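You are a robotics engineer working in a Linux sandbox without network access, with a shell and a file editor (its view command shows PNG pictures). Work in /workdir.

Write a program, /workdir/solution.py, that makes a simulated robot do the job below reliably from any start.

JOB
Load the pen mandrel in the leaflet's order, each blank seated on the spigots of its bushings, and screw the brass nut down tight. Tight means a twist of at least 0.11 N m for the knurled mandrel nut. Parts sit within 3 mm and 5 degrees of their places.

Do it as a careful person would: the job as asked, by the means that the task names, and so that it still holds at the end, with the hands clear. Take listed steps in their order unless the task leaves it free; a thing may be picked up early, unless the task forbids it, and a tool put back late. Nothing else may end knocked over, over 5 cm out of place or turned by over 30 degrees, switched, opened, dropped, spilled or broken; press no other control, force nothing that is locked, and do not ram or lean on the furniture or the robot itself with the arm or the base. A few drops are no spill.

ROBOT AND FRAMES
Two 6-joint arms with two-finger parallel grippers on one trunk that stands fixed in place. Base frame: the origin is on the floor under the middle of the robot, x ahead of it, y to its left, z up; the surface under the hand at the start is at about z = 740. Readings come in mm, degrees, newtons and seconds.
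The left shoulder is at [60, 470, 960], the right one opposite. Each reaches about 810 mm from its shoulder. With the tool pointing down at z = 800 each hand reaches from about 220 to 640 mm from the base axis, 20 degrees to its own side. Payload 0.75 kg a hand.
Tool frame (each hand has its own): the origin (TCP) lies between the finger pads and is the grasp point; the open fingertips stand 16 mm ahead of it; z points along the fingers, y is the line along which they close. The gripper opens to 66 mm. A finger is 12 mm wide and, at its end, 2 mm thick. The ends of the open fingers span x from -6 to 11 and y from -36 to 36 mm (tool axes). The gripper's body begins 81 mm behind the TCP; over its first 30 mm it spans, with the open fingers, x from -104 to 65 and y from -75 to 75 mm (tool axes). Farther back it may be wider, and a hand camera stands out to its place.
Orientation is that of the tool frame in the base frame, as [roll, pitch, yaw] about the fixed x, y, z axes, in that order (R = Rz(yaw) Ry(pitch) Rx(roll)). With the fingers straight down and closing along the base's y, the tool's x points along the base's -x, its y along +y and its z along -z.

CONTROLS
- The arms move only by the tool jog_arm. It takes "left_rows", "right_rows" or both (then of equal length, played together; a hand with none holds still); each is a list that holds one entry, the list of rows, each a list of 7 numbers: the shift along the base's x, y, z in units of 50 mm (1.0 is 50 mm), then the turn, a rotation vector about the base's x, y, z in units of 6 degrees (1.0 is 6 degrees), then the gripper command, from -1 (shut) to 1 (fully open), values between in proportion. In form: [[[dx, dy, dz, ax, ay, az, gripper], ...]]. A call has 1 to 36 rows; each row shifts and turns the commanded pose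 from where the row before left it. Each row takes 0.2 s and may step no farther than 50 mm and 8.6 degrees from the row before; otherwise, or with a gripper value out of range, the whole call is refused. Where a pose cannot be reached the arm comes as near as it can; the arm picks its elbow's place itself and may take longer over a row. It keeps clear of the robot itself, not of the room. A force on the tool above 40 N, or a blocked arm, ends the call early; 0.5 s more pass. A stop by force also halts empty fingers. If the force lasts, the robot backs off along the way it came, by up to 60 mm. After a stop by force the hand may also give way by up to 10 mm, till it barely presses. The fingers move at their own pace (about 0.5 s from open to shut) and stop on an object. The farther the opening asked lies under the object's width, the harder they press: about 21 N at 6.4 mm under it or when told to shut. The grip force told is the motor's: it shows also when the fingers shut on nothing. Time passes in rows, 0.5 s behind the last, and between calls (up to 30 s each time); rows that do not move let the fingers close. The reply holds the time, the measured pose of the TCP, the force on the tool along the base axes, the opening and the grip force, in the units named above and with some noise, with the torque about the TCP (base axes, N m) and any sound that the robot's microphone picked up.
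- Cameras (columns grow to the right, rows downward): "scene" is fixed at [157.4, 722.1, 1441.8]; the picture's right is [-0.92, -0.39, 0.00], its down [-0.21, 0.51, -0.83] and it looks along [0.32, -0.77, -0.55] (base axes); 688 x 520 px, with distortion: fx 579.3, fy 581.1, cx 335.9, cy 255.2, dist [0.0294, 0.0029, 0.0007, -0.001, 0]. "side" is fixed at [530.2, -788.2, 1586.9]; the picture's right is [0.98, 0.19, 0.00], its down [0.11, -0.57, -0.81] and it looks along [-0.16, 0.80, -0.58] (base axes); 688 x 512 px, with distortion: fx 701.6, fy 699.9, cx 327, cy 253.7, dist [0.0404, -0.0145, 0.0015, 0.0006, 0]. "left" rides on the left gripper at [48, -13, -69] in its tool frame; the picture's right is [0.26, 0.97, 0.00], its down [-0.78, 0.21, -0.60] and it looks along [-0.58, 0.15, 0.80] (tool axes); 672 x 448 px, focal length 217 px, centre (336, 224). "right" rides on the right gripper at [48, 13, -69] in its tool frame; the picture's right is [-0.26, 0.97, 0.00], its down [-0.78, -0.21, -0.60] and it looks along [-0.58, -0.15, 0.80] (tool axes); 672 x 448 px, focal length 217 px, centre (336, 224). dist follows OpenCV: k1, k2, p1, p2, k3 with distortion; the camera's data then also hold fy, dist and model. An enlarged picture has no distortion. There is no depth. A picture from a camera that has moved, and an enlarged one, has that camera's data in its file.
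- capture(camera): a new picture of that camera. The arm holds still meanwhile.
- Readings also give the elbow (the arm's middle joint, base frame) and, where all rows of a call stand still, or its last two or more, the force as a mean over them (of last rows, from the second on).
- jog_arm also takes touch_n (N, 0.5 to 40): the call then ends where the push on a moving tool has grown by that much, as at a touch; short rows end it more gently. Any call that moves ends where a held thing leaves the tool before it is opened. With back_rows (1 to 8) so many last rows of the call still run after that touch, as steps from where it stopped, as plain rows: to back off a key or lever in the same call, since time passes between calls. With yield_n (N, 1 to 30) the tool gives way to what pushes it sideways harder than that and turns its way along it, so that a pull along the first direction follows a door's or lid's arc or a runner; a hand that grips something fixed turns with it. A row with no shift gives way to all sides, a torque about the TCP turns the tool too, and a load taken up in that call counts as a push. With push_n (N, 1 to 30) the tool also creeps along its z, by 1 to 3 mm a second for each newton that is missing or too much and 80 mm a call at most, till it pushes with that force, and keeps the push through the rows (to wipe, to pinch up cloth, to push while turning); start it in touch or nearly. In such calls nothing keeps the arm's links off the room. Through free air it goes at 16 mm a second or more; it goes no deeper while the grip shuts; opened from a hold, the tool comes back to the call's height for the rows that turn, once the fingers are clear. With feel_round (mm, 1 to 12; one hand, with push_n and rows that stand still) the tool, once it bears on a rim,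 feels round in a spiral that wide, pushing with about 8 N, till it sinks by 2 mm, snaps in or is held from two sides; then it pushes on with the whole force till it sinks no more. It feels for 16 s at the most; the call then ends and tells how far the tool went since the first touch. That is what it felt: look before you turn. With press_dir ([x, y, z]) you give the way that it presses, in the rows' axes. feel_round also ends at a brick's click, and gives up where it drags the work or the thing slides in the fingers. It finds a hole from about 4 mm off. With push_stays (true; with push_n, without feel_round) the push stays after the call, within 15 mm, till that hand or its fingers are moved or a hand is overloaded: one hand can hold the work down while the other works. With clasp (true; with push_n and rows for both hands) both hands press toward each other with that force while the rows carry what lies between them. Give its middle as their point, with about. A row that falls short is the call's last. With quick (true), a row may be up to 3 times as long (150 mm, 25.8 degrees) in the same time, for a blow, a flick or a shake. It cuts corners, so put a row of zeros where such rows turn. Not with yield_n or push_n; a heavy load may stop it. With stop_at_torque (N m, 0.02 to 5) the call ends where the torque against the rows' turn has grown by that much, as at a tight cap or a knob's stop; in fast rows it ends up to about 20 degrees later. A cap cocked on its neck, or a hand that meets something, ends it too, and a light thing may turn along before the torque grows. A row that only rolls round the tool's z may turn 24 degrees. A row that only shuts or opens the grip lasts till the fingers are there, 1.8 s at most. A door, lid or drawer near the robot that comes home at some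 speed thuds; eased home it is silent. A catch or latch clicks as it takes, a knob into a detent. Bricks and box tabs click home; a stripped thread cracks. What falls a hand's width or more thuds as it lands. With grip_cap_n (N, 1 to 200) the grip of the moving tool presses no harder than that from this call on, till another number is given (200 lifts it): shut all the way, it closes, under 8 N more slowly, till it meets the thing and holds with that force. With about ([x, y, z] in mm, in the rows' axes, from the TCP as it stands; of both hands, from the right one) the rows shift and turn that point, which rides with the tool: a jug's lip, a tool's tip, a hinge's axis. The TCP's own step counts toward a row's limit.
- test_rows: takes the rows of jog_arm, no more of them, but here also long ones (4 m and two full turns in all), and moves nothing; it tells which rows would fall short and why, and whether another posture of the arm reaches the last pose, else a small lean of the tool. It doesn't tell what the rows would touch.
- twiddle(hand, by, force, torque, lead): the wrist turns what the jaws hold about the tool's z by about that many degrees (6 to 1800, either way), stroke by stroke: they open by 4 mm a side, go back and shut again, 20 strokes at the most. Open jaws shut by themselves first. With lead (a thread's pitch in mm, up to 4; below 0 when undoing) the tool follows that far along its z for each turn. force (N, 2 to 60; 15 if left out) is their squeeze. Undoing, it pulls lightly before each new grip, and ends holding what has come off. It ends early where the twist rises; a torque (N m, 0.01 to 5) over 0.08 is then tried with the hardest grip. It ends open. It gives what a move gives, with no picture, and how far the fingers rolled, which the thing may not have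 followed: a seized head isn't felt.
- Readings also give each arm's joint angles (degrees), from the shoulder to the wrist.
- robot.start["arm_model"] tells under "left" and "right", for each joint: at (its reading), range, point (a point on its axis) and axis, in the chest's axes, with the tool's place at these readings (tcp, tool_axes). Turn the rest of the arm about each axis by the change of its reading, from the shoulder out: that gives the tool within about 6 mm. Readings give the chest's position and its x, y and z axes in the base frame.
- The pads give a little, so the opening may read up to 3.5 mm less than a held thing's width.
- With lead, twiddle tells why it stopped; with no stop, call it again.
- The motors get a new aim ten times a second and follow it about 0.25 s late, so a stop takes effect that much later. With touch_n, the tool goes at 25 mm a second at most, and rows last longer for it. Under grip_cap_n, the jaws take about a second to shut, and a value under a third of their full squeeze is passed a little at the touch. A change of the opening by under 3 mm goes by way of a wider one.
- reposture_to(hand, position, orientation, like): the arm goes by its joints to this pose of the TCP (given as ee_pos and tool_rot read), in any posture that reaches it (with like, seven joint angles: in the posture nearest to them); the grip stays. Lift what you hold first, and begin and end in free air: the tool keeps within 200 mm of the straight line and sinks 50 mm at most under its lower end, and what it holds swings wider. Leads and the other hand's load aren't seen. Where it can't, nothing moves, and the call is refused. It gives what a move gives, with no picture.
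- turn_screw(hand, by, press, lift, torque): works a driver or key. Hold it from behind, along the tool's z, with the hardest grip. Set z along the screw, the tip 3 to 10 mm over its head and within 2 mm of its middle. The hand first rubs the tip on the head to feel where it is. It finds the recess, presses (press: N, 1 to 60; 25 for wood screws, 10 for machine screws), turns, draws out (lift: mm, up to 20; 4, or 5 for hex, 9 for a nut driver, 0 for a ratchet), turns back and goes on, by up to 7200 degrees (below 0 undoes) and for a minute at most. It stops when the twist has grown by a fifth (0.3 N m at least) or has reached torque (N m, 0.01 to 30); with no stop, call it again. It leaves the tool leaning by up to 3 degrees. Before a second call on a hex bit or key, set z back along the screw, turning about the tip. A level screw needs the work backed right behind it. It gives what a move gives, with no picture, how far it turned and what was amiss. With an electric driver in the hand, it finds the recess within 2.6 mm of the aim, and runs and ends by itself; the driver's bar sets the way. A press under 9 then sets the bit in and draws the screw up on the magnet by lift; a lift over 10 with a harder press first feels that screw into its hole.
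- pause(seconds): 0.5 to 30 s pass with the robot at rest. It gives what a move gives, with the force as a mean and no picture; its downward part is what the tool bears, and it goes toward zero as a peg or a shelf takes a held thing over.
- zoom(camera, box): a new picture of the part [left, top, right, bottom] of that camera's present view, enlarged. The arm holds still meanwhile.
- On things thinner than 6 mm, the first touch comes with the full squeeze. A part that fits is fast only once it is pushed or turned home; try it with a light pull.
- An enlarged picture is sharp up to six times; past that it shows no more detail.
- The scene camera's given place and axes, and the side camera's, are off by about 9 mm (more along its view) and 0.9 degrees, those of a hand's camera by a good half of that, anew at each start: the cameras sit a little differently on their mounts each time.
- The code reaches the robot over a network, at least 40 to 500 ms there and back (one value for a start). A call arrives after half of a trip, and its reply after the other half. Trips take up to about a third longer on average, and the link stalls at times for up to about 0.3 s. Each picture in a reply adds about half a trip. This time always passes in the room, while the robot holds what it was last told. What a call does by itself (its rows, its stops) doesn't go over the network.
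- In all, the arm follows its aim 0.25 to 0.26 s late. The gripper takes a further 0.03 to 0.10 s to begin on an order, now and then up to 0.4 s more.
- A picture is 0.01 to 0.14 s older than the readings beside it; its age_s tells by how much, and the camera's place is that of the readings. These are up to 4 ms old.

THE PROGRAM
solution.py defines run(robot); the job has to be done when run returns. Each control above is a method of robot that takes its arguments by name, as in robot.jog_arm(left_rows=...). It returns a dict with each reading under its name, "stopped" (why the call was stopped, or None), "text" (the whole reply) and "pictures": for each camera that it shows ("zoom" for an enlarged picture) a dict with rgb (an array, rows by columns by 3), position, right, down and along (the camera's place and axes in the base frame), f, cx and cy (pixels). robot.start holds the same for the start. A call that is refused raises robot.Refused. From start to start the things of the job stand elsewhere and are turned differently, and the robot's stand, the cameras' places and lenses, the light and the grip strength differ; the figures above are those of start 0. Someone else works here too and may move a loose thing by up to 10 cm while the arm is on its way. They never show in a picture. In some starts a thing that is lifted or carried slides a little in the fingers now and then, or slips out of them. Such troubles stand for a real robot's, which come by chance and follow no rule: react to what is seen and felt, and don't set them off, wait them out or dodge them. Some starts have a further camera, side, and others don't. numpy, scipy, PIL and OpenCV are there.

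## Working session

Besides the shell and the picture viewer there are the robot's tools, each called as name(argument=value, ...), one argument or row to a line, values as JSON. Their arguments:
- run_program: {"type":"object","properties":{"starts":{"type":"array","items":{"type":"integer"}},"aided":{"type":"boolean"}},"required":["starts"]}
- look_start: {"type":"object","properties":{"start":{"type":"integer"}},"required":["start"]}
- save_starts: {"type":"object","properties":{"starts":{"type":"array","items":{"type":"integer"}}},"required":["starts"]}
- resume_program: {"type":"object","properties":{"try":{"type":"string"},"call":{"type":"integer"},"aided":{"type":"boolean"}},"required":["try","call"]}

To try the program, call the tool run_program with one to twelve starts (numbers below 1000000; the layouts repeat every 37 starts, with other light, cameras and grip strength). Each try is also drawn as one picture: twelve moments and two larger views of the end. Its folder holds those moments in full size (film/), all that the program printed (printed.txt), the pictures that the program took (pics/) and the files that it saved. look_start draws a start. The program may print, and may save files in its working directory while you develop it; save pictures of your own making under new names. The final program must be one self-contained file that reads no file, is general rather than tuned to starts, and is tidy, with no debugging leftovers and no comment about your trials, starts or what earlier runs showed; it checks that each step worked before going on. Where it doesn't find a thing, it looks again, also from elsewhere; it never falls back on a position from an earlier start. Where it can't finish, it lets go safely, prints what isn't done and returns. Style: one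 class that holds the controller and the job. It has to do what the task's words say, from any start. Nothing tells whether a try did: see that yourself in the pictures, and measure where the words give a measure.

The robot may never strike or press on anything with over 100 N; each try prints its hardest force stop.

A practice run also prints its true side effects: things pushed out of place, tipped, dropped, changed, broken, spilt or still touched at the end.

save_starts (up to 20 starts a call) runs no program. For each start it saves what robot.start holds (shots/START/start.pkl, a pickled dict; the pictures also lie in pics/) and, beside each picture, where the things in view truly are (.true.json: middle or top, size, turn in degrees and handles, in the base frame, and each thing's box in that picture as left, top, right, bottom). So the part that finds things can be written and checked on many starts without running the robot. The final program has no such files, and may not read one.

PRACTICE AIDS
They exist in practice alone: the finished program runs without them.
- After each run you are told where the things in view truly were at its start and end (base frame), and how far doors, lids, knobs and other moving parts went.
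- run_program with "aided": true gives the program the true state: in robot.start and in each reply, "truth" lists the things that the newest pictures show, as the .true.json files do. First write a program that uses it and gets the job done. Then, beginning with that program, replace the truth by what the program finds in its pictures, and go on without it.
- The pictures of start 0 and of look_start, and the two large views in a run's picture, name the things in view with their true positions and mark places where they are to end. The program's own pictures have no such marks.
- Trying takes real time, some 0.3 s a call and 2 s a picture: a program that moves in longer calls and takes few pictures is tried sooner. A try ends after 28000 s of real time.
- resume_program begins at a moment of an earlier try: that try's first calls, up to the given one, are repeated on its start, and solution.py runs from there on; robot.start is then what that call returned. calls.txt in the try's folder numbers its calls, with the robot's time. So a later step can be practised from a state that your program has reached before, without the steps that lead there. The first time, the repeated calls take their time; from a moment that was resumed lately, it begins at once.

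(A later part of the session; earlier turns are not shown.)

```bash
cd /workdir; cat src/80_handle.py
```

```text
    # ---------------------------------------------------------------- picking and loading

    def look_at(self, hand, part):
        return self.zoom(hand, part.place, 2.4 * max(part.shape.radius, part.shape.high) + 14)

    def refit(self, part, views, reach):
        """Updates a resting part's pose from close views."""
        found = self.find(part.shape, part.place, [part.axes], views, reach, tilt=3, shift=4, prior=part.place)
        if found.score < 0.35:
            raise RuntimeError(f"the {part.kind} is no longer where it was seen")
        part.place, part.axes = found.place, found.axes
        return self.upright(part)

    def pick(self, option):
        """Takes a part with the planned grasp, closing in on it by sight."""
        hand, part = option.hand, option.part
        self.opening[hand] = option.opening
        self.travel(hand, option.path[-1])
        views = []
        for height in (18, 0):
            views.append(self.look_at(hand, part))
            self.refit(part, views, 10)
            place, axes = self.grasp(part, *option.way)
            if self.glide(hand, PAD, place + axes @ PAD + height * Z, axes, step=5 if height else 3,
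                          within=2.5 if height else 0.9) > 3:
                raise RuntimeError(f"the fingers met something on their way down to the {part.kind}")
        self.loose = [other for other in self.loose if other is not option.source]
        self.grip(hand, part)
        self.glide(hand, PAD, self.where(hand) + 24 * Z, axes, step=5, within=3)
        self.rise(hand, APPROACH - 24)

    def grip(self, hand, part):
        self.held[hand] = self.in_tool(part, *self.pose(hand))
        self.set_opening(hand, 0)
        self.check_grip(hand)

    def gripping(self, hand):
        return self.held[hand] and -4 < self.reading[hand + "_width"] - self.held[hand].width < 2

    def check_grip(self, hand):
        if not self.gripping(hand):
            raise RuntimeError(f"the {self.held[hand].kind} is not properly in the fingers")

    def let_go(self, hand):
        held, self.held[hand] = self.held[hand], None
        self.set_opening(hand, max(held.width, self.reading[hand + "_width"]) + 16)

    def set_down(self, option):
        """Lowers the held part onto a free spot of the table until it bears, and leaves it there."""
        hand = option.hand
        self.travel(hand, option.path[-1])
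        self.check_grip(hand)
        place, axes = self.forward(hand, option.path[0])
        self.glide(hand, PAD, place + axes @ PAD + 8 * Z, axes, step=6, within=3)
        self.land(hand, PAD, place + axes @ PAD - 7 * Z, axes)
        self.let_go(hand)
        self.loose.append(option.part)
        self.rise(hand, APPROACH)

    def look_in_hand(self, hand):
        """Measures how the held part sits in the fingers."""
        self.check_grip(hand)
        held, (place, axes) = self.held[hand], self.pose(hand)
        part = Record(shape=held.shape, place=place + axes @ held.place, axes=axes @ held.axes)
        view = self.look_at(hand, part)
        postures = [turn(axes[:, 1] * tilt) @ part.axes for tilt in (0, -10, 10)]
        found = self.find(held.shape, part.place, postures, [view], 6, tilt=4, shift=3, prior=part.place)
        if found.score < 0.3:
            raise RuntimeError(f"the {held.kind} cannot be made out in the fingers")
        held.place, held.axes = (found.place - place) @ axes, axes.T @ found.axes
        return found

    def line_up(self, hand):
        """Holds the part upright just over the rod's tip, and measures both from there."""
        held, mandrel = self.held[hand], self.mandrel
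        for _ in range(3):
            stance = self.stance(hand, held)
            if not stance:
                raise RuntimeError(f"the {held.kind} cannot be put on the rod as it is held")
            self.travel(hand, stance.path[0])
            if angle(self.look_in_hand(hand).axes[:, 2], Z) < 5:
                break
        views = []
        self.see_tip(hand, views)
        ray = unit(views[0].place - mandrel.tip - HOVER * Z * 0.7)
        gap = np.clip(5 + (held.shape.radius + 3) * ray[2] / norm(ray[:2]), 7, HOVER - 12)
        self.glide(hand, self.mouth(held), mandrel.tip + gap * Z, self.plumb(hand), step=4, within=1.2)
        if not self.see_tip(hand, views):
            raise RuntimeError("the rod's tip cannot be made out")
        self.look_in_hand(hand)
        return stance

    def see_tip(self, hand, views):
        """Adds a picture of the rod's tip to these views and measures it. Tells whether it could be made out."""
        tip = self.mandrel.tip
        views.append(self.zoom(hand, tip - 6 * Z, 30))
        found = self.find(self.rod_end(), tip, [UPRIGHT], views, 9, shift=3, prior=tip)
        if found.score > 0.35:
            self.mandrel.tip = found.place
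        return found.score > 0.35

    @staticmethod
    def mouth(held):
        """The lower mouth of a held part's bore, in the tool's frame."""
        return held.place + held.shape.low * held.axes[:, 2]

    def plumb(self, hand):
        """The tool's axes, turned just so far that the held part stands upright."""
        axes = self.pose(hand)[1]
        return swing(axes @ self.held[hand].axes[:, 2], Z) @ axes

    def feel_down(self, hand, rim, depth):
        """Lowers the held part's mouth so far past a rim; where it lands on the rim, tries a little to the side."""
        mouth, axes = self.mouth(self.held[hand]), self.plumb(hand)
        for attempt in range(12):
            aim = rim + 0.7 * np.sqrt(attempt) * level(137.5 * attempt)
            self.glide(hand, mouth, aim + 2.5 * Z, axes, within=0.9, patience=5)
            if self.land(hand, mouth, aim - (depth + 2) * Z, axes) < 2:
                return True
        return False

    def withdraw(self, hand):
        """Lifts the open fingers clear of the rod."""
        self.rise(hand, self.mandrel.tip[2] + 32 - self.where(hand)[2])

    def thread_on(self, hand):
        """Gets the held part onto the rod and into its place."""
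        for _ in range(2):
            stance = self.line_up(hand)
            if self.feel_down(hand, self.mandrel.tip, 6):
                return self.slide_down(hand, stance)
        raise RuntimeError(f"the {self.held[hand].kind} does not go onto the rod")

    def slide_down(self, hand, stance):
        """Takes the held part down the rod as far as the hand can go, easing it on where it catches, and lets go."""
        held, seat = self.held[hand], self.seat()
        mouth, fall = self.mouth(held), max(stance.depth - seat[2], 0)
        end = np.r_[(seat if held.shape.square else self.where(hand, mouth))[:2], seat[2] + held.shape.low + fall]
        for _ in range(3):
            if self.glide(hand, mouth, end + (3 if fall > 8 else 10) * Z, self.plumb(hand), 9, 3, patience=4) < 5:
                break
            self.feel_down(hand, self.on_rod(self.where(hand, mouth)[2]), 3)
        if fall <= 8:
            self.feel_down(hand, end + SPIGOT * Z, SPIGOT - 2.5)
        self.let_go(hand)
        if not self.settle(hand):
            raise RuntimeError(f"the {held.kind} is not seen on the rod")

    def seen_on_rod(self, hand, near):
        """The next part, if the hand's camera sees it on the rod near this place."""
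        kind, shape = ORDER[len(self.loaded)]
        view = self.look_at(hand, Record(shape=shape, place=near))
        showing = solid(shape.profile[shape.profile[:, 1] >= shape.stack[0]], shape.bore, shape.square)
        part = self.find(showing, near, self.postures(shape, [0]), [view], 9, tilt=3, shift=(1.5, 1.5, 8), prior=near)
        part.kind, part.shape = kind, shape
        if part.score > 0.4 and norm((part.place - near)[:2]) < 5 and part.place[2] > self.seat()[2] - 5:
            return part
        return None

    def settle(self, hand):
        """Checks that the next part is on the rod, and eases it in where it rests on a spigot."""
        seat = self.seat()
        for _ in range(3):
            part = self.seen_on_rod(hand, seat + 2 * Z)
            if not part or part.place[2] < seat[2] + 4:
                self.withdraw(hand)
                self.loaded += [part] if part else []
                return bool(part)
            axes, point = self.pose(hand)[1], part.place + self.grip_height(part.shape) * Z
            joints = self.inverse(hand, point - axes @ PAD - SPIGOT * Z, axes)
            if joints is None or self.clearance(hand, joints, 2 * part.shape.radius, self.obstacles(seat)) < 1:
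                break
            self.glide(hand, PAD, point, axes, step=5, within=1.5)
            self.grip(hand, part)
            self.feel_down(hand, seat + (part.shape.low + SPIGOT) * Z, SPIGOT - 2.5)
            self.let_go(hand)
        raise RuntimeError(f"the {part.kind} does not go down into its seat")
```

```bash
cd /workdir; cat src/85_nut.py src/75_plan.py
```

```text
    # ---------------------------------------------------------------- the nut

    def orbit(self, hand, centre, place, axes, way, limit=330, strain=0.5):
        """The joint angles, five degrees apart, as far as the tool can go round an upright axis from a pose."""
        path = [self.inverse(hand, place, axes, JOINT_RANGE + [-4, 4])]
        while path[0] is not None and 5 * len(path) <= limit:
            about = turn(Z * way * 5 * len(path))
            joints = self.inverse(hand, centre + about @ (place - centre), about @ axes)
            if (joints is None or np.abs(joints - path[-1]).max() > 14
                    or self.strain(joints) > max(strain, self.strain(path[-1]))
                    or self.clearance(hand, joints, FULL_OPEN, self.clutter) < 15):
                break
            path.append(joints)
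        return path[1:]

    def wind(self, hand, path, **options):
        """Plays a path with each joint led by its friction band. Tells whether a torque ended it."""
        steps = np.diff([self.joints(hand), *path], axis=0)
        return self.play(hand, np.reshape(path, (-1, 6)) + FRICTION * np.clip(steps / 0.3, -1, 1), **options)

    def set_nut_on(self, hand):
        """Feels for the height of the rod's end beside the nut's hole, then lets the nut drop onto it."""
        self.line_up(hand)
        tip, mouth, axes = self.mandrel.tip, self.mouth(self.held[hand]), self.plumb(hand)
        beside = tip + 4.5 * axes[:, 1]
        self.glide(hand, mouth, beside + 3 * Z, axes, within=0.9)
        self.land(hand, mouth, beside - 6 * Z, axes)
        rim = self.on_rod(np.clip(self.where(hand, mouth)[2], tip[2] - 1.5, tip[2] + 2))
        self.glide(hand, mouth, self.where(hand, mouth) + 3 * Z, axes, within=2)
        if not self.feel_down(hand, rim, 1.8):
            raise RuntimeError("the nut does not go onto the rod")
        self.land(hand, mouth, self.where(hand, mouth) - 5 * Z, axes)

    def start_nut(self, hand):
        """Gives the nut its first turn, and lets go of it once it resists a light pull. Returns its place."""
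        held = self.held[hand]
        for _ in range(3):
            self.set_nut_on(hand)
            place, axes = self.pose(hand)
            self.wind(hand, self.orbit(hand, self.where(hand, self.mouth(held)), place - 7 * Z, axes, -1, 120),
                      stop_at_torque=TIGHT)
            middle = self.where(hand, held.place)
            if self.glide(hand, held.place, middle + 7 * Z, self.pose(hand)[1], step=3, patience=3) > 3.5:
                self.let_go(hand)
                self.withdraw(hand)
                return middle
            self.rise(hand, 25)
        raise RuntimeError("the nut does not take the thread")

    def sweep(self, middle):
        """The hand, and the tool's axes at the start of a stroke, with which the nut is turned best."""
        options, place = [], middle + NUT_GRIP * Z
        for hand, lean in product(HANDS, range(0, 41, 8)):
            axes = attitude(heading_of(place - self.shoulder(hand)), lean)
            joints = self.inverse(hand, place + 4 * Z, axes)
            if joints is not None and self.strain(joints) < 0.3:
                back, forth = (5 * len(self.orbit(hand, place, place + 4 * Z, axes, way, 150, strain))
                               for way, strain in ((1, 0.3), (-1, 0.5)))
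                options.append(((back + forth) * (1 - lean / 80), hand, turn(Z * max(back - 5, 0)) @ axes))
        merit, hand, axes = max(options, key=lambda option: option[0], default=(0, None, None))
        if merit < 15:
            raise RuntimeError("neither hand can turn the nut")
        return hand, axes

    def see_nut(self, hand, near):
        nut = self.seen_on_rod(hand, near)
        if not nut:
            raise RuntimeError("the nut is not seen on the rod")
        return nut

    def stroke(self, hand, nut, start):
        """Grips the nut, turns it as far as the arm or the torque allows and goes back. Tells how far it turned."""
        self.glide(hand, np.zeros(3), nut.place + NUT_GRIP * Z, start, step=4, within=1.3)
        place, axes = self.pose(hand)
        if norm(place - nut.place - NUT_GRIP * Z) > 5:
            return 0, False
        if abs(self.set_opening(hand, 0) - 2 * nut.shape.radius + 1) > 2.5:
            raise RuntimeError("the fingers did not shut on the nut")
        (place, axes), gripped = self.pose(hand), self.joints(hand)
        path = self.orbit(hand, nut.place, place - 1.5 * Z, axes, -1)
        tight = self.wind(hand, path, stop_at_torque=TIGHT)
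        turned = (10 - heading_of((self.pose(hand)[1] @ axes.T)[:, 0])) % 360 - 10
        if tight:
            self.play(hand, self.orbit(hand, nut.place, *self.pose(hand), -1, 10), pace=0.25)
        self.set_opening(hand, 2 * nut.shape.radius + 20)
        self.take_up_slack(hand)
        self.wind(hand, path[:int(turned / 5) + 1][::-1] + [gripped])
        self.take_up_slack(hand)
        return turned, tight

    def screw_down(self, place):
        """Runs the nut down until it is home and three fresh grips in a row meet the torque at once."""
        hand, start = self.sweep(place)
        self.opening[hand] = 2 * SHAPES["nut"].radius + 20
        self.travel(hand, self.inverse(hand, place + (NUT_GRIP + 25) * Z, start, JOINT_RANGE + [-12, 12]))
        nut, total, firm = self.see_nut(hand, place), 0, 0
        while firm < 3:
            if total > 360 * THREAD / PITCH:
                raise RuntimeError("the nut does not get tight")
            turned, tight = self.stroke(hand, nut, start)
            nut, total = self.see_nut(hand, nut.place), total + max(turned, 45)
            firm = (firm + 1) * (tight and turned < 35 and nut.place[2] < self.seat()[2] + 3.5)
        self.loaded.append(nut)
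        self.withdraw(hand)

    # ---------------------------------------------------------------- the job

    def advance(self):
        """Takes the next part one step: onto the rod, or to a place from where it can get there."""
        wanted = [kind for kind, _ in ORDER[len(self.loaded):]]
        kind = wanted[0]
        if sum(part.kind == kind for part in self.loose) < wanted.count(kind) and len(self.loaded) not in self.surveys:
            self.survey()
        if not any(part.kind == kind for part in self.loose):
            raise RuntimeError(f"the {kind} is nowhere to be seen")
        option = self.choose()
        self.pick(option)
        if option.spot:
            self.set_down(option.spot)
        elif kind == "nut":
            self.screw_down(self.start_nut(option.hand))
        else:
            self.thread_on(option.hand)

    def free_hand(self, hand):
        """Leaves what the hand holds on the rod or on a free spot of the table, and lifts the hand."""
        held, tip = self.held[hand], self.mandrel.tip
        mouth = self.where(hand, self.mouth(held) if held else PAD)
        at_rod = norm((mouth - tip)[:2]) < 15 and mouth[2] < tip[2] + 20
        carrying = self.gripping(hand) and not (at_rod and mouth[2] < tip[2] - 2)
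        if not carrying:
            self.held[hand] = None
            self.set_opening(hand, max(self.opening[hand], self.reading[hand + "_width"] + 16, 30))
        self.rise(hand, max((tip[2] + 32 if at_rod else TABLE + 90) - mouth[2], 0))
        if carrying:
            cloud = self.obstacles()
            options = self.set_downs(Record(hand=hand, held=held, cost=0), self.free_spots(hand, cloud))
            options = sorted(options, key=lambda option: option.cost)[:20]
            if not options:
                raise RuntimeError(f"there is no free spot for the {held.kind}")
            self.set_down(min(options, key=lambda option: option.cost + self.crowding(option, cloud)))

    def check_rod(self):
        """Looks whether the next part has got onto the rod, and if so sees it into its place."""
        kind, shape = ORDER[len(self.loaded)]
        part, options = Record(kind=kind, shape=shape, place=self.seat(), axes=UPRIGHT), []
        for hand, lean in product(HANDS, (15, 30, 40)):
            stance = self.stance(hand, self.in_tool(part, *self.grasp(part, 0, lean)))
            options += [(stance.cost - lean / 20, hand, stance)] if stance else []
        if not options:
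            return False
        _, hand, stance = min(options, key=lambda option: option[0])
        self.opening[hand] = 2 * shape.radius + 26
        self.travel(hand, stance.path[0])
        if kind == "nut":
            nut = self.seen_on_rod(hand, self.mandrel.tip + 2 * Z)
            return nut and self.screw_down(nut.place) is None
        caught = self.seen_on_rod(hand, self.mandrel.tip - (THREAD + shape.low) * Z)
        if caught and caught.place[2] > self.seat()[2] + SPIGOT + 3:
            self.glide(hand, PAD, caught.place + self.grip_height(shape) * Z, stance.axes, step=5, within=1.5)
            self.grip(hand, caught)
            self.slide_down(hand, stance)
            return True
        way = stance.depth + 12 - (self.mandrel.tip[2] - shape.low + HOVER)
        self.glide(hand, PAD, self.on_rod(self.where(hand)[2] + way), stance.axes, step=9, within=3)
        return self.settle(hand)

    def recover(self):
        """Finds out how things stand after a trouble."""
        if self.mandrel:
            for hand in HANDS:
                self.free_hand(hand)
        if len(self.loaded) < len(ORDER) and not (self.surveys and self.check_rod()):
            self.survey()

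    def work(self):
        for attempt in range(ATTEMPTS):
            try:
                if attempt:
                    self.recover()
                while len(self.loaded) < len(ORDER):
                    self.advance()
                break
            except Exception as trouble:
                print(f"Trouble: {trouble}.")
        for hand in HANDS:
            try:
                if self.mandrel:
                    self.free_hand(hand)
                self.park(hand)
            except Exception as trouble:
                print(f"The {hand} hand could not be cleared away: {trouble}.")
        missing = [kind for kind, _ in ORDER[len(self.loaded):]]
        print("Not in place: " + ", ".join(missing) + "." if missing else "The mandrel is loaded and the nut is tight.")


def run(robot):
    MandrelLoader(robot).work()
    # ---------------------------------------------------------------- planning

    def bare_rod(self):
        """The length of rod that the loaded parts leave free."""
        return ROD_LENGTH - sum(np.ptp(shape.stack) for _, shape in ORDER[:len(self.loaded)])

    def seat(self):
        """Where the middle of the next part belongs."""
        return self.mandrel.tip - Z * (self.bare_rod() + ORDER[len(self.loaded)][1].stack[0])

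    def rod_end(self):
        """The shape of the rod's end about its tip, with the topmost part once that comes near."""
        bare = self.bare_rod()
        profile = [(ROD_RADIUS, -depth) for depth in (min(bare, 45), THREAD, 1.5) if depth <= bare] + [(2, 0)]
        if bare < 20:
            top = self.loaded[-1].shape
            profile = [*(top.profile - [0, top.high + bare]), *profile]
        return solid(profile)

    def on_rod(self, height):
        return np.r_[self.mandrel.tip[:2], height]

    @staticmethod
    def strain(joints):
        """How near these joint angles come to their limits, a stretched arm or a straight wrist."""
        room = np.minimum(joints - JOINT_RANGE[:, 0], JOINT_RANGE[:, 1] - joints)
        return np.sum(np.maximum(1 - room / [20, 10, 25, 60, 25, 50], 0) ** 2)

    @staticmethod
    def upright(part):
        """The part with a tilt of a few degrees, which is the fit's own error, taken out."""
        axis = part.axes[:, 2]
        for rest in (Z, -Z, unit(axis * [1, 1, 0])):
            if angle(axis, rest) < 6 and rest.any():
                part.axes = swing(axis, rest) @ part.axes
        return part

    @staticmethod
    def grip_height(shape):
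        return max(np.mean(shape.grip), shape.grip[1] - 10)

    @staticmethod
    def fingertips(held):
        return np.array(list(product((-3, 7.5), (-held.width / 2 - 4, held.width / 2 + 4), [16])))

    def grasp(self, part, heading, lean, roll=0):
        """The tool's pose round a part, counted as if the part stood upright; rolled, the fingers take its ends."""
        shape, axis = part.shape, part.axes[:, 2]
        frame = part.axes if shape.square else turn(Z * heading_of(axis) * (abs(axis[2]) < 0.999)) @ turn(
            Y * angle(axis, Z))
        axes = frame @ attitude(heading, lean) @ turn(Z * roll)
        place = part.place + axis * (0 if roll else self.grip_height(shape)) - axes @ PAD
        floor = self.skin(part)[:, 2].min() + (2 if shape.high > 5 else -3)
        lowest = (place + self.fingertips(self.in_tool(part, place, axes)) @ axes.T)[:, 2].min()
        return place + Z * max(floor - lowest, 0), axes

    @staticmethod
    def in_tool(part, place, axes):
        """A part as the fingers hold it when they shut on it from this pose."""
        endwise = abs(axes[:, 1] @ part.axes[:, 2]) > 0.7
        return Record(kind=part.kind, shape=part.shape, place=(part.place - place) @ axes * [1, 0, 1], endwise=endwise,
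                      axes=axes.T @ part.axes, width=2 * (part.shape.high if endwise else part.shape.radius))

    def approach(self, hand, place, axes):
        """The joint angles on the way up from a pose, or None where the arm does not reach them."""
        path = [self.inverse(hand, place + Z * height, axes) for height in (0, APPROACH / 2, APPROACH)]
        return path if all(joints is not None for joints in path) and np.ptp(path, axis=0).max() < 60 else None

    def grasps(self, part, shape, loading):
        """The ways to take a part that is to stand in this shape, for loading or only to move it, the easiest first."""
        flips = [UPRIGHT, turn(X * 180)]
        if shape.sided:
            flips = flips[shape is not part.shape:][:1]
        ways = list(product(range(0, 360, 90 if shape.square else 15), LOADING_LEANS if loading else ALL_LEANS, [0]))
        if not loading:
            ways += product(range(0, 360, 10), [90], (-90, 90))
        options = []
        for flip, way in product(flips, ways):
            meant = Record(kind=part.kind, shape=shape, place=part.place, axes=part.axes @ flip)
            place, axes = self.grasp(meant, *way)
            slant = angle(axes[:, 2], -Z)
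            if slant > STEEPEST + 1 or abs(axes[2, 1]) > 0.2:
                continue
            held = self.in_tool(meant, place, axes)
            for hand in HANDS:
                path = self.approach(hand, place, axes)
                if path:
                    cost = max(map(self.strain, path)) + 0.02 * max(slant - 35, 0) + 0.5 * (axes[2, 0] > 0.1)
                    options.append(Record(hand=hand, way=way, part=meant, source=part, held=held, path=path, cost=cost,
                                          key=(hand, way if held.endwise else way[1]), spot=None))
        return sorted(options, key=lambda option: option.cost)

    def crowding(self, option, cloud):
        """Chooses the fingers' opening for a path. Returns a cost for the least gap, endless where they would hit."""
        choices = []
        for spare, risk in ((16, 0), (9, 1)):
            opening = min(option.held.width + spare, FULL_OPEN)
            gap = min(self.clearance(option.hand, joints, opening, cloud) for joints in option.path)
            choices.append((risk + 4 * max(1 - gap / 10, 0) ** 2 + 10 * (gap < 2) if gap > -1 else np.inf, opening))
            if gap > 5:
                break
        cost, option.opening = min(choices)
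        return cost

    def stances(self, hand, held, heights):
        """The ways to hold a part upright over the rod, with its middle at each of these heights."""
        base = swing(held.axes[:, 2], Z)
        base = turn(Z * (heading_of(self.mandrel.axes[:, 0]) - heading_of(base @ held.axes[:, 0]))) @ base
        for heading in range(0, 360, 10):
            axes = turn(Z * heading) @ base
            path = [self.inverse(hand, self.on_rod(height) - axes @ held.place, axes) for height in heights]
            if all(joints is not None for joints in path) and np.ptp(path, axis=0).max() < 90:
                yield Record(axes=axes, path=path, cost=max(map(self.strain, path)) + 0.05 * abs(path[0][3]) / 45
                             + 1.5 * (held.shape.square and heading % 90 > 0))

    def stance(self, hand, held):
        """The best way to put a held part on the rod, and how far down the hand can go with it; or None."""
        shape, seat = held.shape, self.seat()
        entry = self.mandrel.tip[2] - shape.low
        options = sorted(self.stances(hand, held, [entry + HOVER, entry, seat[2]]), key=lambda option: option.cost)[:4]
        cloud = self.obstacles(seat)
        for option in options:
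            option.depth = entry
            for height in [*np.arange(entry - 6, seat[2] + 2, -6), seat[2] + 2, seat[2]]:
                joints = self.inverse(hand, self.on_rod(height) - option.axes @ (held.place * [1, 0, 1]), option.axes)
                if joints is None or min(self.clearance(hand, joints, held.width + more, cloud)
                                         for more in (0, 16)) < 3:
                    break
                option.depth = height
            fall = option.depth - seat[2]
            option.cost += fall / 60 + 6 * (shape.square and fall > 3) if option.depth < entry - 5 else np.inf
            if held.kind == "nut":
                first_turn = self.orbit(hand, seat, *self.forward(hand, option.path[1]), -1, 90)
                option.cost += angle(option.axes[:, 2], -Z) / 20 + (90 - 5 * len(first_turn)) / 30
        return min((option for option in options if option.cost < np.inf), key=lambda o: o.cost, default=None)

    def plan(self, part, shape, stances, cloud):
        """The best grasp of a part with which the same hand can load it; its cost is endless if there is none."""
        best = Record(cost=np.inf)
        for option in self.grasps(part, shape, loading=True):
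            if option.key not in stances:
                stances[option.key] = self.stance(option.hand, option.held)
            option.cost += stances[option.key].cost if stances[option.key] else np.inf
            if option.cost < best.cost:
                option.cost += self.crowding(option, cloud)
                best = min(best, option, key=lambda option: option.cost)
        return best

    def free_spots(self, hand, cloud):
        """A few clear places on the table that this hand reaches, and the one nearest to the rod reaches well."""
        loader = min(HANDS, key=lambda hand: norm(self.shoulder(hand) - self.mandrel.tip))
        grid = np.array(list(product(range(240, 540, 15), range(-360, 361, 15), [TABLE])), float)
        gaps = spatial.KDTree(cloud[:, :2]).query(grid[:, :2])[0]
        gaps = np.minimum(gaps, spatial.KDTree(self.off_table).query(grid)[0] - 20)
        own, other = (norm((grid - self.shoulder(hand))[:, :2]) for hand in (hand, loader))
        costs = np.maximum([(own - 540) / 60, (np.abs(other - 450) - 60) / 30, (75 - gaps) / 15], 0).sum(0)
        costs += norm(grid - self.mandrel.tip) / 1000 + np.where(gaps < 32, np.inf, 0)
        spots = []
        for spot in grid[np.argsort(costs)][np.sort(costs) < 9]:
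            if len(spots) < 5 and all(norm(spot - other) > 40 for other in spots):
                spots.append(spot)
        return spots

    def set_downs(self, take, spots):
        """The ways to set a part down that was taken so, standing or lying, at one of these spots."""
        held = take.held
        upward = held.axes[:, 0 if held.endwise else 2]
        lean = np.degrees(np.arctan2(-upward[0], -upward[2]))
        for tilt, spot, heading in product((0, 90, -90, 180, -180), spots, range(0, 360, 30)):
            if abs(lean - tilt) < STEEPEST + 11:
                axes = attitude(heading, np.clip(lean - tilt, -STEEPEST, STEEPEST))
                lowest = np.vstack([self.skin(held), self.fingertips(held)]) @ axes[2]
                path = self.approach(take.hand, spot - axes @ held.place * [1, 1, 0] - Z * lowest.min(), axes)
                if path:
                    part = Record(kind=held.kind, shape=held.shape, place=spot,
                                  axes=attitude(heading, lean - tilt) @ held.axes)
                    part.place = spot + Z * (TABLE - self.skin(part)[:, 2].min())
                    yield Record(hand=take.hand, held=held, take=take, part=part, path=path,
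                                 key=(*spot, *np.round(part.axes[:, 2], 1)),
                                 cost=take.cost + max(map(self.strain, path)) + 0.5 * (part.axes[2, 2] < 0.9))

    def relay(self, part, shape, stances):
        """The best grasp with which to set a part down elsewhere or otherwise, so that it can be loaded from there."""
        cloud, takes = self.obstacles(without=part), {}
        for take in self.grasps(part, shape, loading=False):
            rival = takes.get(take.key, Record(cost=np.inf))
            if take.cost < rival.cost:
                take.cost += self.crowding(take, cloud)
                takes[take.key] = min(rival, take, key=lambda option: option.cost)
        spots = {hand: self.free_spots(hand, self.obstacles()) for hand in HANDS}
        options = [option for take in takes.values() if take.cost < np.inf
                   for option in self.set_downs(take, spots[take.hand])]
        best, onward = Record(cost=np.inf), {}
        for option in sorted(options, key=lambda option: option.cost):
            if option.cost + onward.get(option.key, 0) < best.cost and (option.key in onward or len(onward) < 25):
                option.cost += self.crowding(option, cloud)
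                if option.key not in onward and option.cost < best.cost:
                    onward[option.key] = min(self.plan(option.part, shape, stances, cloud).cost, 30)
                option.cost += onward.get(option.key, np.inf)
                best = min(best, option, key=lambda option: option.cost)
        if best.cost < np.inf:
            best.take.spot, best.take.cost = best, best.cost + RELAY_COST
        return getattr(best, "take", best)

    def choose(self):
        """The best next grasp toward loading the next part; where that is hemmed in, a neighbour is moved away."""
        (kind, shape), stances = ORDER[len(self.loaded)], {}
        parts = [part for part in self.loose if part.kind == kind]
        best = min((self.plan(part, shape, stances, self.obstacles(part.place, without=part)) for part in parts),
                   key=lambda option: option.cost)
        if best.cost > RELAY_COST + 0.5:
            best = min(best, *(self.relay(part, shape, stances) for part in parts), key=lambda option: option.cost)
        gaps = [min(norm(other.place - part.place) for part in parts) for other in self.loose]
        for gap, other in sorted(zip(gaps, self.loose), key=lambda pair: pair[0]):
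            if best.cost > 12 and other.kind != kind and gap < (45 if best.cost < np.inf else 110):
                best = min(best, self.relay(other, other.shape, {}), key=lambda option: option.cost)
        if best.cost == np.inf:
            raise RuntimeError(f"the {kind} lies where neither hand can take it")
        return best
```

```bash
cd /workdir; cat src/30_calib.py src/40_fit.py src/50_map.py
```

```text
    # ---------------------------------------------------------------- cameras

    def view_of(self, hand, picture):
        """A hand camera's picture with its true place and axes."""
        left, _, right = np.linalg.svd(np.stack([picture["right"], picture["down"], picture["along"]], 1))
        view = Record(hand=hand, rgb=np.asarray(picture["rgb"]), f=picture["f"], joints=self.read_joints(hand),
                      centre=np.array([picture["cx"], picture["cy"]]) - 0.5, read_pose=self.read_pose(hand),
                      read=(np.array(picture["position"], float), left @ right), width=self.reading[hand + "_width"])
        return self.place_view(view)

    def place_view(self, view):
        errors = self.errors[view.hand]
        view.place, view.axes = self.camera_pose(view, errors)
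        view.pose = self.corrected(view.hand, view.joints, *view.read_pose, errors[:6])
        return view

    def camera_pose(self, view, errors):
        place, axes = view.read
        tool = view.read_pose[1]
        return self.corrected(view.hand, view.joints, place + tool @ errors[6:9],
                              turn(tool @ errors[9:]) @ axes, errors[:6])

    def capture(self, hand):
        return self.view_of(hand, self.call("capture", camera=hand)["pictures"][hand])

    def camera_at(self, hand, place, axes, width=FULL_OPEN):
        """The hand's camera with the tool at this true pose, without a picture."""
        mount, errors = self.mounts[hand], self.errors[hand]
        return Record(place=place + axes @ (mount.place + errors[6:9]), axes=axes @ turn(errors[9:]) @ mount.axes,
                      f=mount.f, centre=mount.centre, rgb=mount.rgb, pose=(place, axes), width=width)

    def zoom(self, hand, point, span):
        """An enlarged picture that shows about this many millimetres around a point."""
        camera = self.camera_at(hand, *self.pose(hand))
        size = 2 * camera.centre + 1
        spread = self.project(camera, point + span / 2 * np.r_[np.eye(3), -np.eye(3)])
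        half = size / 2 * np.clip(np.max(np.ptp(spread, axis=0) / size), 1 / 6, 0.9)
        middle = np.clip(self.project(camera, point) + 0.5, half, size - half)
        box = [float(edge) for edge in np.r_[middle - half, middle + half]]
        return self.view_of(hand, self.call("zoom", camera=hand, box=box)["pictures"]["zoom"])

    @staticmethod
    def project(view, points):
        local = (points - view.place) @ view.axes
        return view.centre + view.f * local[..., :2] / np.maximum(local[..., 2:], 1.0)

    @staticmethod
    def rays(view, pixels):
        flat = (np.asarray(pixels, float) - view.centre) / view.f
        return unit(np.concatenate([flat, np.ones_like(flat[..., :1])], -1)) @ view.axes.T

    # ---------------------------------------------------------------- self-calibration

    def match_features(self, views):
        """Pairs of rays (in camera axes) that show the same feature in two views."""
        sift, features, pairs = cv2.SIFT_create(700, contrastThreshold=0.012, enable_precise_upscale=True), [], []
        for view in views:
            grey = cv2.cvtColor(view.rgb, cv2.COLOR_RGB2GRAY)
            grey = np.clip(grey * (200 / np.percentile(grey, 97)), 0, 255).astype(np.uint8)
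            away_from_fingers = cv2.erode((cv2.blur(grey, (5, 5)) > 45).astype(np.uint8), np.ones((5, 5)))
            points, codes = sift.detectAndCompute(grey, away_from_fingers)
            features.append((self.rays(view, [point.pt for point in points]), unit(np.sqrt(codes))))
        for i, first in enumerate(views):
            for j, second in enumerate(views[:i]):
                (a, codes_a), (b, codes_b) = features[i], features[j]
                likeness = codes_a @ codes_b.T
                likeness[np.abs(unit(np.cross(second.place - first.place, a)) @ b.T) > 0.16] = 0
                best = likeness.argmax(1)
                top = -np.partition(-likeness, 1, axis=1)[:, :2]
                good = (1 - top[:, 0] < 0.55 * (1 - top[:, 1])) & (likeness.argmax(0)[best] == np.arange(len(a)))
                a, b = a[good] @ first.axes, b[best[good]] @ second.axes
                if len(a) < 15 or norm(second.place - first.place) < 30:
                    continue
                _, fits = cv2.findEssentialMat(a[:, :2] / a[:, 2:], b[:, :2] / b[:, 2:], np.eye(3),
                                               cv2.RANSAC, 0.99, 0.004)
                if fits is not None and fits.sum() >= 12:
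                    fits = fits[:, 0] > 0
                    pairs.append(np.c_[np.tile([i, j], (fits.sum(), 1)), a[fits], b[fits]][:60])
        return np.concatenate(pairs)

    def calibrate(self, views):
        """Finds the joints' offsets and the cameras' mounts that make the rays to shared features meet."""
        pairs = self.match_features(views)
        i, j = pairs[:, :2].astype(int).T
        spread = np.tile([0.5, 0.4, 0.5, 1.5, 1.5, 2.0, 6, 6, 8, 0.6, 0.6, 0.6], 2)

        def misses(errors):
            poses = [self.camera_pose(v, errors[:12] if v.hand == "left" else errors[12:]) for v in views]
            places, axes = (np.array(column) for column in zip(*poses))
            a, b = np.einsum("nij,nj->ni", axes[i], pairs[:, 2:5]), np.einsum("nij,nj->ni", axes[j], pairs[:, 5:])
            base = unit(places[j] - places[i])
            return (np.cross(a, b) * base).sum(1) / np.hypot(norm(np.cross(a, base)), norm(np.cross(b, base)))

        errors = np.zeros(24)
        for scale in (0.03, 0.015, 0.008, 0.004, 0.002, 0.0015, 0.0015):
            miss = misses(errors)
            slopes = np.stack([misses(errors + step) - miss for step in np.eye(24) * 0.01], 1) / 0.01
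            weighted = slopes.T / (scale ** 2 + miss ** 2) / 20
            errors -= np.linalg.solve(weighted @ slopes + np.diag(spread ** -2), weighted @ miss + errors / spread ** 2)
        for hand, found in zip(HANDS, errors.reshape(2, 12)):
            self.aim[hand] = self.aim[hand] + found[:6] - self.errors[hand][:6]
            self.errors[hand] = found
        for view in views:
            self.place_view(view)
        return np.degrees(np.median(np.abs(misses(errors))))

    # ---------------------------------------------------------------- fitting outlines

    @staticmethod
    def behind_fingers(view, points, margin=0.7):
        """Which of these points the hand's own fingers hide from its camera."""
        place, axes = view.pose
        hidden = np.zeros(points.shape[:-1], bool)
        for side in (-1, 1):
            far, near = ((((p - place) @ axes) * [1, side, 1] - Y * view.width / 2) @ FINGER[:, :3].T
                         - FINGER[:, 3] - margin for p in (points, view.place))
            crossing = far / (far - near + 1e-9)
            enters = np.where(far > 0, np.where(near > 0, 9, crossing), 0).max(-1)
            hidden |= enters < np.where((far <= 0) & (near > 0), crossing, 1).min(-1)
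        return hidden

    @staticmethod
    def inside(shape, points):
        radial, heights = norm(points[..., :2]), points[..., 2]
        reach = np.abs(points[..., :2]).max(-1) if shape.square else radial
        outer = np.minimum(*(np.interp(heights + d, *shape.profile.T[::-1], 0, 0) for d in (-0.1, 0.1)))
        bore = shape.bore + np.clip(np.abs(heights) - shape.high + 0.5, 0, 0.5) if shape.bore else -1
        return (reach < outer - 0.1) & (radial > bore + 0.05)

    def outline(self, shape, place, axes, view):
        """The edges of a solid that a view shows: points in the room, their pixels and the edges' normals there."""
        eye = (view.place - place) @ axes
        points, tangents = [shape.points], [shape.tangents]
        for (radius, low, high), side in product(shape.walls, (-1, 1)):
            heights = np.linspace(low, high, min(int(high - low) * 2 + 3, 60))[1:-1, None]
            spoke = level(heading_of(eye) + side * np.degrees(np.arccos(min(radius / norm(eye[:2]), 1))))
            points.append(radius * spoke + heights * Z)
            tangents.append(np.tile(Z, (len(heights), 1)))
        points, tangents = np.vstack(points), np.vstack(tangents)
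        sight = points[:, None] + unit(eye - points)[:, None] * np.geomspace(0.4, 40, 14)[:, None]
        world = place + points @ axes.T
        pixels = self.project(view, world)
        seen = ~self.inside(shape, sight).any(1) & ~self.behind_fingers(view, world) & self.framed(view, pixels)
        along = unit(self.project(view, world[seen] + 0.1 * tangents[seen] @ axes.T) - pixels[seen])
        return world[seen], pixels[seen], along[:, ::-1] * [-1, 1]

    @staticmethod
    def framed(view, pixels, margin=2):
        return ((pixels > margin) & (pixels < np.array(view.rgb.shape[1::-1]) - margin)).all(-1)

    @staticmethod
    def edges(view):
        """Strength and doubled direction of the edges in a picture, evened out against their surroundings."""
        if not hasattr(view, "edges"):
            image = cv2.GaussianBlur(np.log(view.rgb.astype(np.float32) + 15), (0, 0), 1.0)
            gx, gy = cv2.Sobel(image, -1, 1, 0), cv2.Sobel(image, -1, 0, 1)
            xx, yy, xy = (gx * gx).sum(2), (gy * gy).sum(2), (gx * gy).sum(2)
            scale = 0.5 * (xx + yy) + cv2.GaussianBlur(xx + yy, (0, 0), 2.5) + 8 * np.median(xx + yy) + 1e-6
            view.edges = np.dstack([xx - yy, 2 * xy]) / scale[..., None]
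            view.soft_edges = cv2.GaussianBlur(view.edges, (0, 0), 2)
        return view.edges

    @staticmethod
    def sample(image, pixels):
        return cv2.remap(image, pixels.astype(np.float32), None, cv2.INTER_LINEAR)

    def response(self, edges, pixels, normals):
        """How well the edges at these pixels (rows of them, one column for each normal) agree with the normals."""
        doubled = np.c_[normals[:, 0] ** 2 - normals[:, 1] ** 2, 2 * normals[:, 0] * normals[:, 1]]
        return (self.sample(edges, pixels) * doubled).sum(2)

    def spot(self, shape, place, axes, view, reach):
        """Searches this far round a place for where the outline agrees best with a view: (score, place)."""
        self.edges(view)
        distance, best = norm(place - view.place), (0.0, place)
        step = 4 * distance ** 2 / view.f / max(shape.radius, shape.high)
        span = int(reach * view.f / distance / 3) + 1
        shifts = np.mgrid[-span:span + 1, -span:span + 1].reshape(2, -1).T * 3
        for depth in np.arange(-int(reach / step), int(reach / step) + 1) * step:
            start = place + depth * unit(place - view.place)
            _, pixels, normals = self.outline(shape, start, axes, view)
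            if len(pixels) > 20:
                scores = self.response(view.soft_edges, pixels[::2] + shifts[:, None], normals[::2]).mean(1)
                if scores.max() > best[0]:
                    ray = self.rays(view, self.project(view, start) + shifts[scores.argmax()])
                    best = scores.max(), view.place + (distance + depth) * ray
        return best

    def fit(self, shape, places, axes, views, tilt=0.01, shift=8.0, prior=None):
        """Draws a solid's outline from where each view shows it onto the nearest edges.

        It may turn, and shift from the prior place, by about so much; its size and each view's aim may be a little off.
        """
        across = [UPRIGHT * 1.01 - np.outer(*[unit(p - view.place)] * 2) for p, view in zip(places, views)]
        place = np.linalg.solve(sum(across), sum(a @ p for a, p in zip(across, places)))
        aims = [self.project(view, p) - self.project(view, place) for p, view in zip(places, views)]
        moved = np.r_[np.zeros(3) if prior is None else place - prior, np.zeros(4), np.ravel(aims)]
        give = np.repeat([0.003 * view.f if len(views) > 1 else 0.01 for view in views], 2)
        stiffness = np.diag(np.r_[np.broadcast_to(shift, 3), np.broadcast_to(tilt, 3), SIZE_GIVE, give] ** -2.0)
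        for width in (5, 4, 3, 3, 2, 2, 1.5, 1.5, 1, 1, 1):
            normal, pull, scores = stiffness.copy(), -stiffness @ moved, np.zeros(len(views))
            offsets = np.linspace(-2.5, 2.5, 21) * width
            for i, view in enumerate(views):
                world, pixels, normals = self.outline(shape, place, axes, view)
                if len(pixels) < 20:
                    continue
                spokes, own = world - place, slice(7 + 2 * i, 9 + 2 * i)
                drawn = self.project(view, world + moved[6] * spokes) + moved[own]
                found = self.response(self.edges(view), drawn + offsets[:, None, None] * normals, normals)
                weights = np.maximum(found, 0) ** 4 * np.exp(-0.5 * (offsets[:, None] / width) ** 2)
                total = weights.sum(0) + 1e-9
                slopes = np.zeros((len(moved), len(pixels)))
                slopes[own] = normals.T
                for row, motion in enumerate([*UPRIGHT, *(np.cross(np.radians(a), spokes) for a in UPRIGHT), spokes]):
                    slopes[row] = ((self.project(view, world + 0.01 * motion) - pixels) * normals).sum(1) / 0.01
                weighted = slopes * total / (total + 0.1) / (2 * width) ** 2
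                normal += weighted @ slopes.T
                pull += weighted @ (offsets @ weights / total)
                scores[i] = found[10].mean()
            step = 1.3 * np.linalg.solve(normal, pull)
            moved, place, axes = moved + step, place + step[:3], turn(step[3:6]) @ axes
        return Record(shape=shape, place=place, axes=axes, score=scores.mean(), size=moved[6])

    def find(self, shape, place, postures, views, reach, keep=1, **options):
        """Spots a solid near a place in each of these postures, fits the likeliest and returns the best."""
        tries = [([self.spot(shape, place, axes, view, reach) for view in views], axes) for axes in postures]
        tries.sort(key=lambda spots: -sum(score for score, _ in spots[0]))
        fits = [self.fit(shape, [p for _, p in spots], axes, views, **options) for spots, axes in tries[:keep]]
        return max(fits, key=lambda found: found.score)

    # ---------------------------------------------------------------- mapping the table

    @staticmethod
    def ground(cells, height=TABLE):
        """The points over these cells of the map."""
        cells = np.asarray(cells, float)
        return np.concatenate([MAP_CORNER + CELL * cells, np.broadcast_to(height, cells.shape[:-1])[..., None]], -1)

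    def colours(self, view):
        """Layers of a wide picture: what is in sight at all, and which colour it has compared with the bare table."""
        logs = np.log(cv2.GaussianBlur(view.rgb.astype(np.float32), (0, 0), 0.6) + 8)
        tones = np.dstack([logs.mean(2), logs[..., 0] - logs[..., 1], logs[..., 1] - logs[..., 2]])
        rays = self.rays(view, np.stack(np.meshgrid(*(np.arange(1.5, n, 4) for n in logs.shape[1::-1])), -1))
        clear = (rays[..., 2] < -0.35) & ~self.behind_fingers(view, view.place + 200 * rays, 4)
        floor = view.place + rays * ((TABLE - view.place[2]) / np.minimum(rays[..., 2:], -0.1))
        samples = tones[1::4, 1::4][clear & (np.abs(floor[..., :2] - [430, 50]) < [130, 350]).all(-1)]
        bare = samples[norm((samples - np.median(samples, 0))[:, 1:]) < 0.12]
        bright, red, yellow = np.moveaxis(tones - np.median(bare, 0), 2, 0)
        warm = red + yellow
        seen = clear.repeat(4, 0).repeat(4, 1)
        layers = dict(seen=seen, bare=(warm < 0.07) & (red < 0.1) & (bright > -0.45),
                      plate=np.clip(-warm / 0.1, 0, 1) * (bright < -0.1), purple=(red > 0.3) & (yellow < 0.1),
                      wood=(np.abs(red - 0.42) < 0.2) & (np.abs(yellow - 0.53) < 0.2),
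                      yellow=(yellow > 0.6) & (yellow > 1.8 * red),
                      grey=((warm > 0.08) | (bright < -0.7)) & (red < 0.28) & (yellow < 0.33))
        return {name: (255 * layer * seen).astype(np.uint8) for name, layer in layers.items()}

    def votes(self, views, name, height):
        """For each cell at this height, the share of the views that see it in this colour."""
        total = np.zeros((*MAP_CELLS, 2), np.float32)
        for view in views:
            lens = np.array([[view.f, 0, view.centre[0]], [0, view.f, view.centre[1]], [0, 0, 1]])
            plane = np.c_[CELL * Y, CELL * X, np.r_[MAP_CORNER, height] - view.place]
            total += cv2.warpPerspective(cv2.merge([view.layers[name], view.layers["seen"]]),
                                         lens @ view.axes.T @ plane, MAP_CELLS[::-1],
                                         flags=cv2.INTER_LINEAR | cv2.WARP_INVERSE_MAP) / np.float32(255)
        return total[..., 0] / np.maximum(total[..., 1], 2.5), total[..., 1]

    def rectangles(self, votes, size, count):
        """The best rectangles of this size in a map of votes."""
        along = np.mgrid[-56:57, -56:57].transpose(1, 2, 0) * CELL
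        best, headings = np.full(MAP_CELLS, -1.0), np.zeros(MAP_CELLS)
        for heading in range(-90, 90, 2):
            out = (np.abs(along @ turn(Z * heading)[:2, :2]) - np.divide(size[:2], 2)).max(-1)
            inner, outer = np.clip(0.5 - out / CELL, 0, 1), (out > 0) & (out < 8)
            score = cv2.filter2D(votes, -1, inner / inner.sum() - 0.6 * outer / outer.sum())
            headings[score > best] = heading
            best = np.maximum(best, score)
        found = []
        for _ in range(count):
            cell = np.unravel_index(best.argmax(), MAP_CELLS)
            found.append(Record(place=self.ground(cell), axes=turn(Z * headings[cell]), size=size, score=best[cell]))
            offsets = (self.ground(np.stack(np.indices(MAP_CELLS), -1)) - found[-1].place) @ found[-1].axes
            best[(np.abs(offsets[..., :2]) < np.multiply(size[:2], 0.9)).all(-1)] = -1
        return found

    def blobs(self, views):
        """Small things of the parts' colours, the clearest first."""
        found = []
        heights = TABLE + np.arange(6, 50, 4)
        for colour in ("purple", "yellow", "grey"):
            votes = np.array([self.votes(views, colour, height)[0] for height in heights])
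            size = 1.8 if colour == "grey" else 3.0
            contrast = ndimage.gaussian_filter(votes, (0.5, size, size)) - 0.8 * ndimage.gaussian_filter(
                votes, (0.5, 3.5 * size, 3.5 * size))
            peaks = (contrast == ndimage.maximum_filter(contrast, (23, 13, 13))) & (contrast > 0.3)
            for layer, *cell in np.argwhere(peaks):
                found.append(Record(colour=colour, place=self.ground(cell, heights[layer]),
                                    strength=contrast[layer, cell[0], cell[1]]))
        return sorted(found, key=lambda blob: -blob.strength)

    def table_top(self, views):
        """Which cells of the map lie behind the table's front edge."""
        return np.maximum.accumulate(cv2.blur(self.votes(views, "bare", TABLE)[0], (5, 5)) > 0.6, axis=0)

    def heights(self, views):
        """A map of how high things may stand: space is free where a camera saw the bare table through it."""
        standing, heights = self.table_top(views), np.zeros(MAP_CELLS, np.float32)
        for height in np.r_[6:60:6, 60:120:10, 120:280:20]:
            bare, seen = self.votes(views, "bare", TABLE + height)
            standing &= (bare < 0.1) & (seen > 1.5)
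            heights[standing] = height + 6
        heights = cv2.morphologyEx(heights, cv2.MORPH_OPEN, np.ones((3, 3)))
        for row in range(1, len(heights)):
            heights[row] = np.minimum(heights[row], np.maximum(heights[row - 1], 40) + 2.5 * CELL)
        return heights
```

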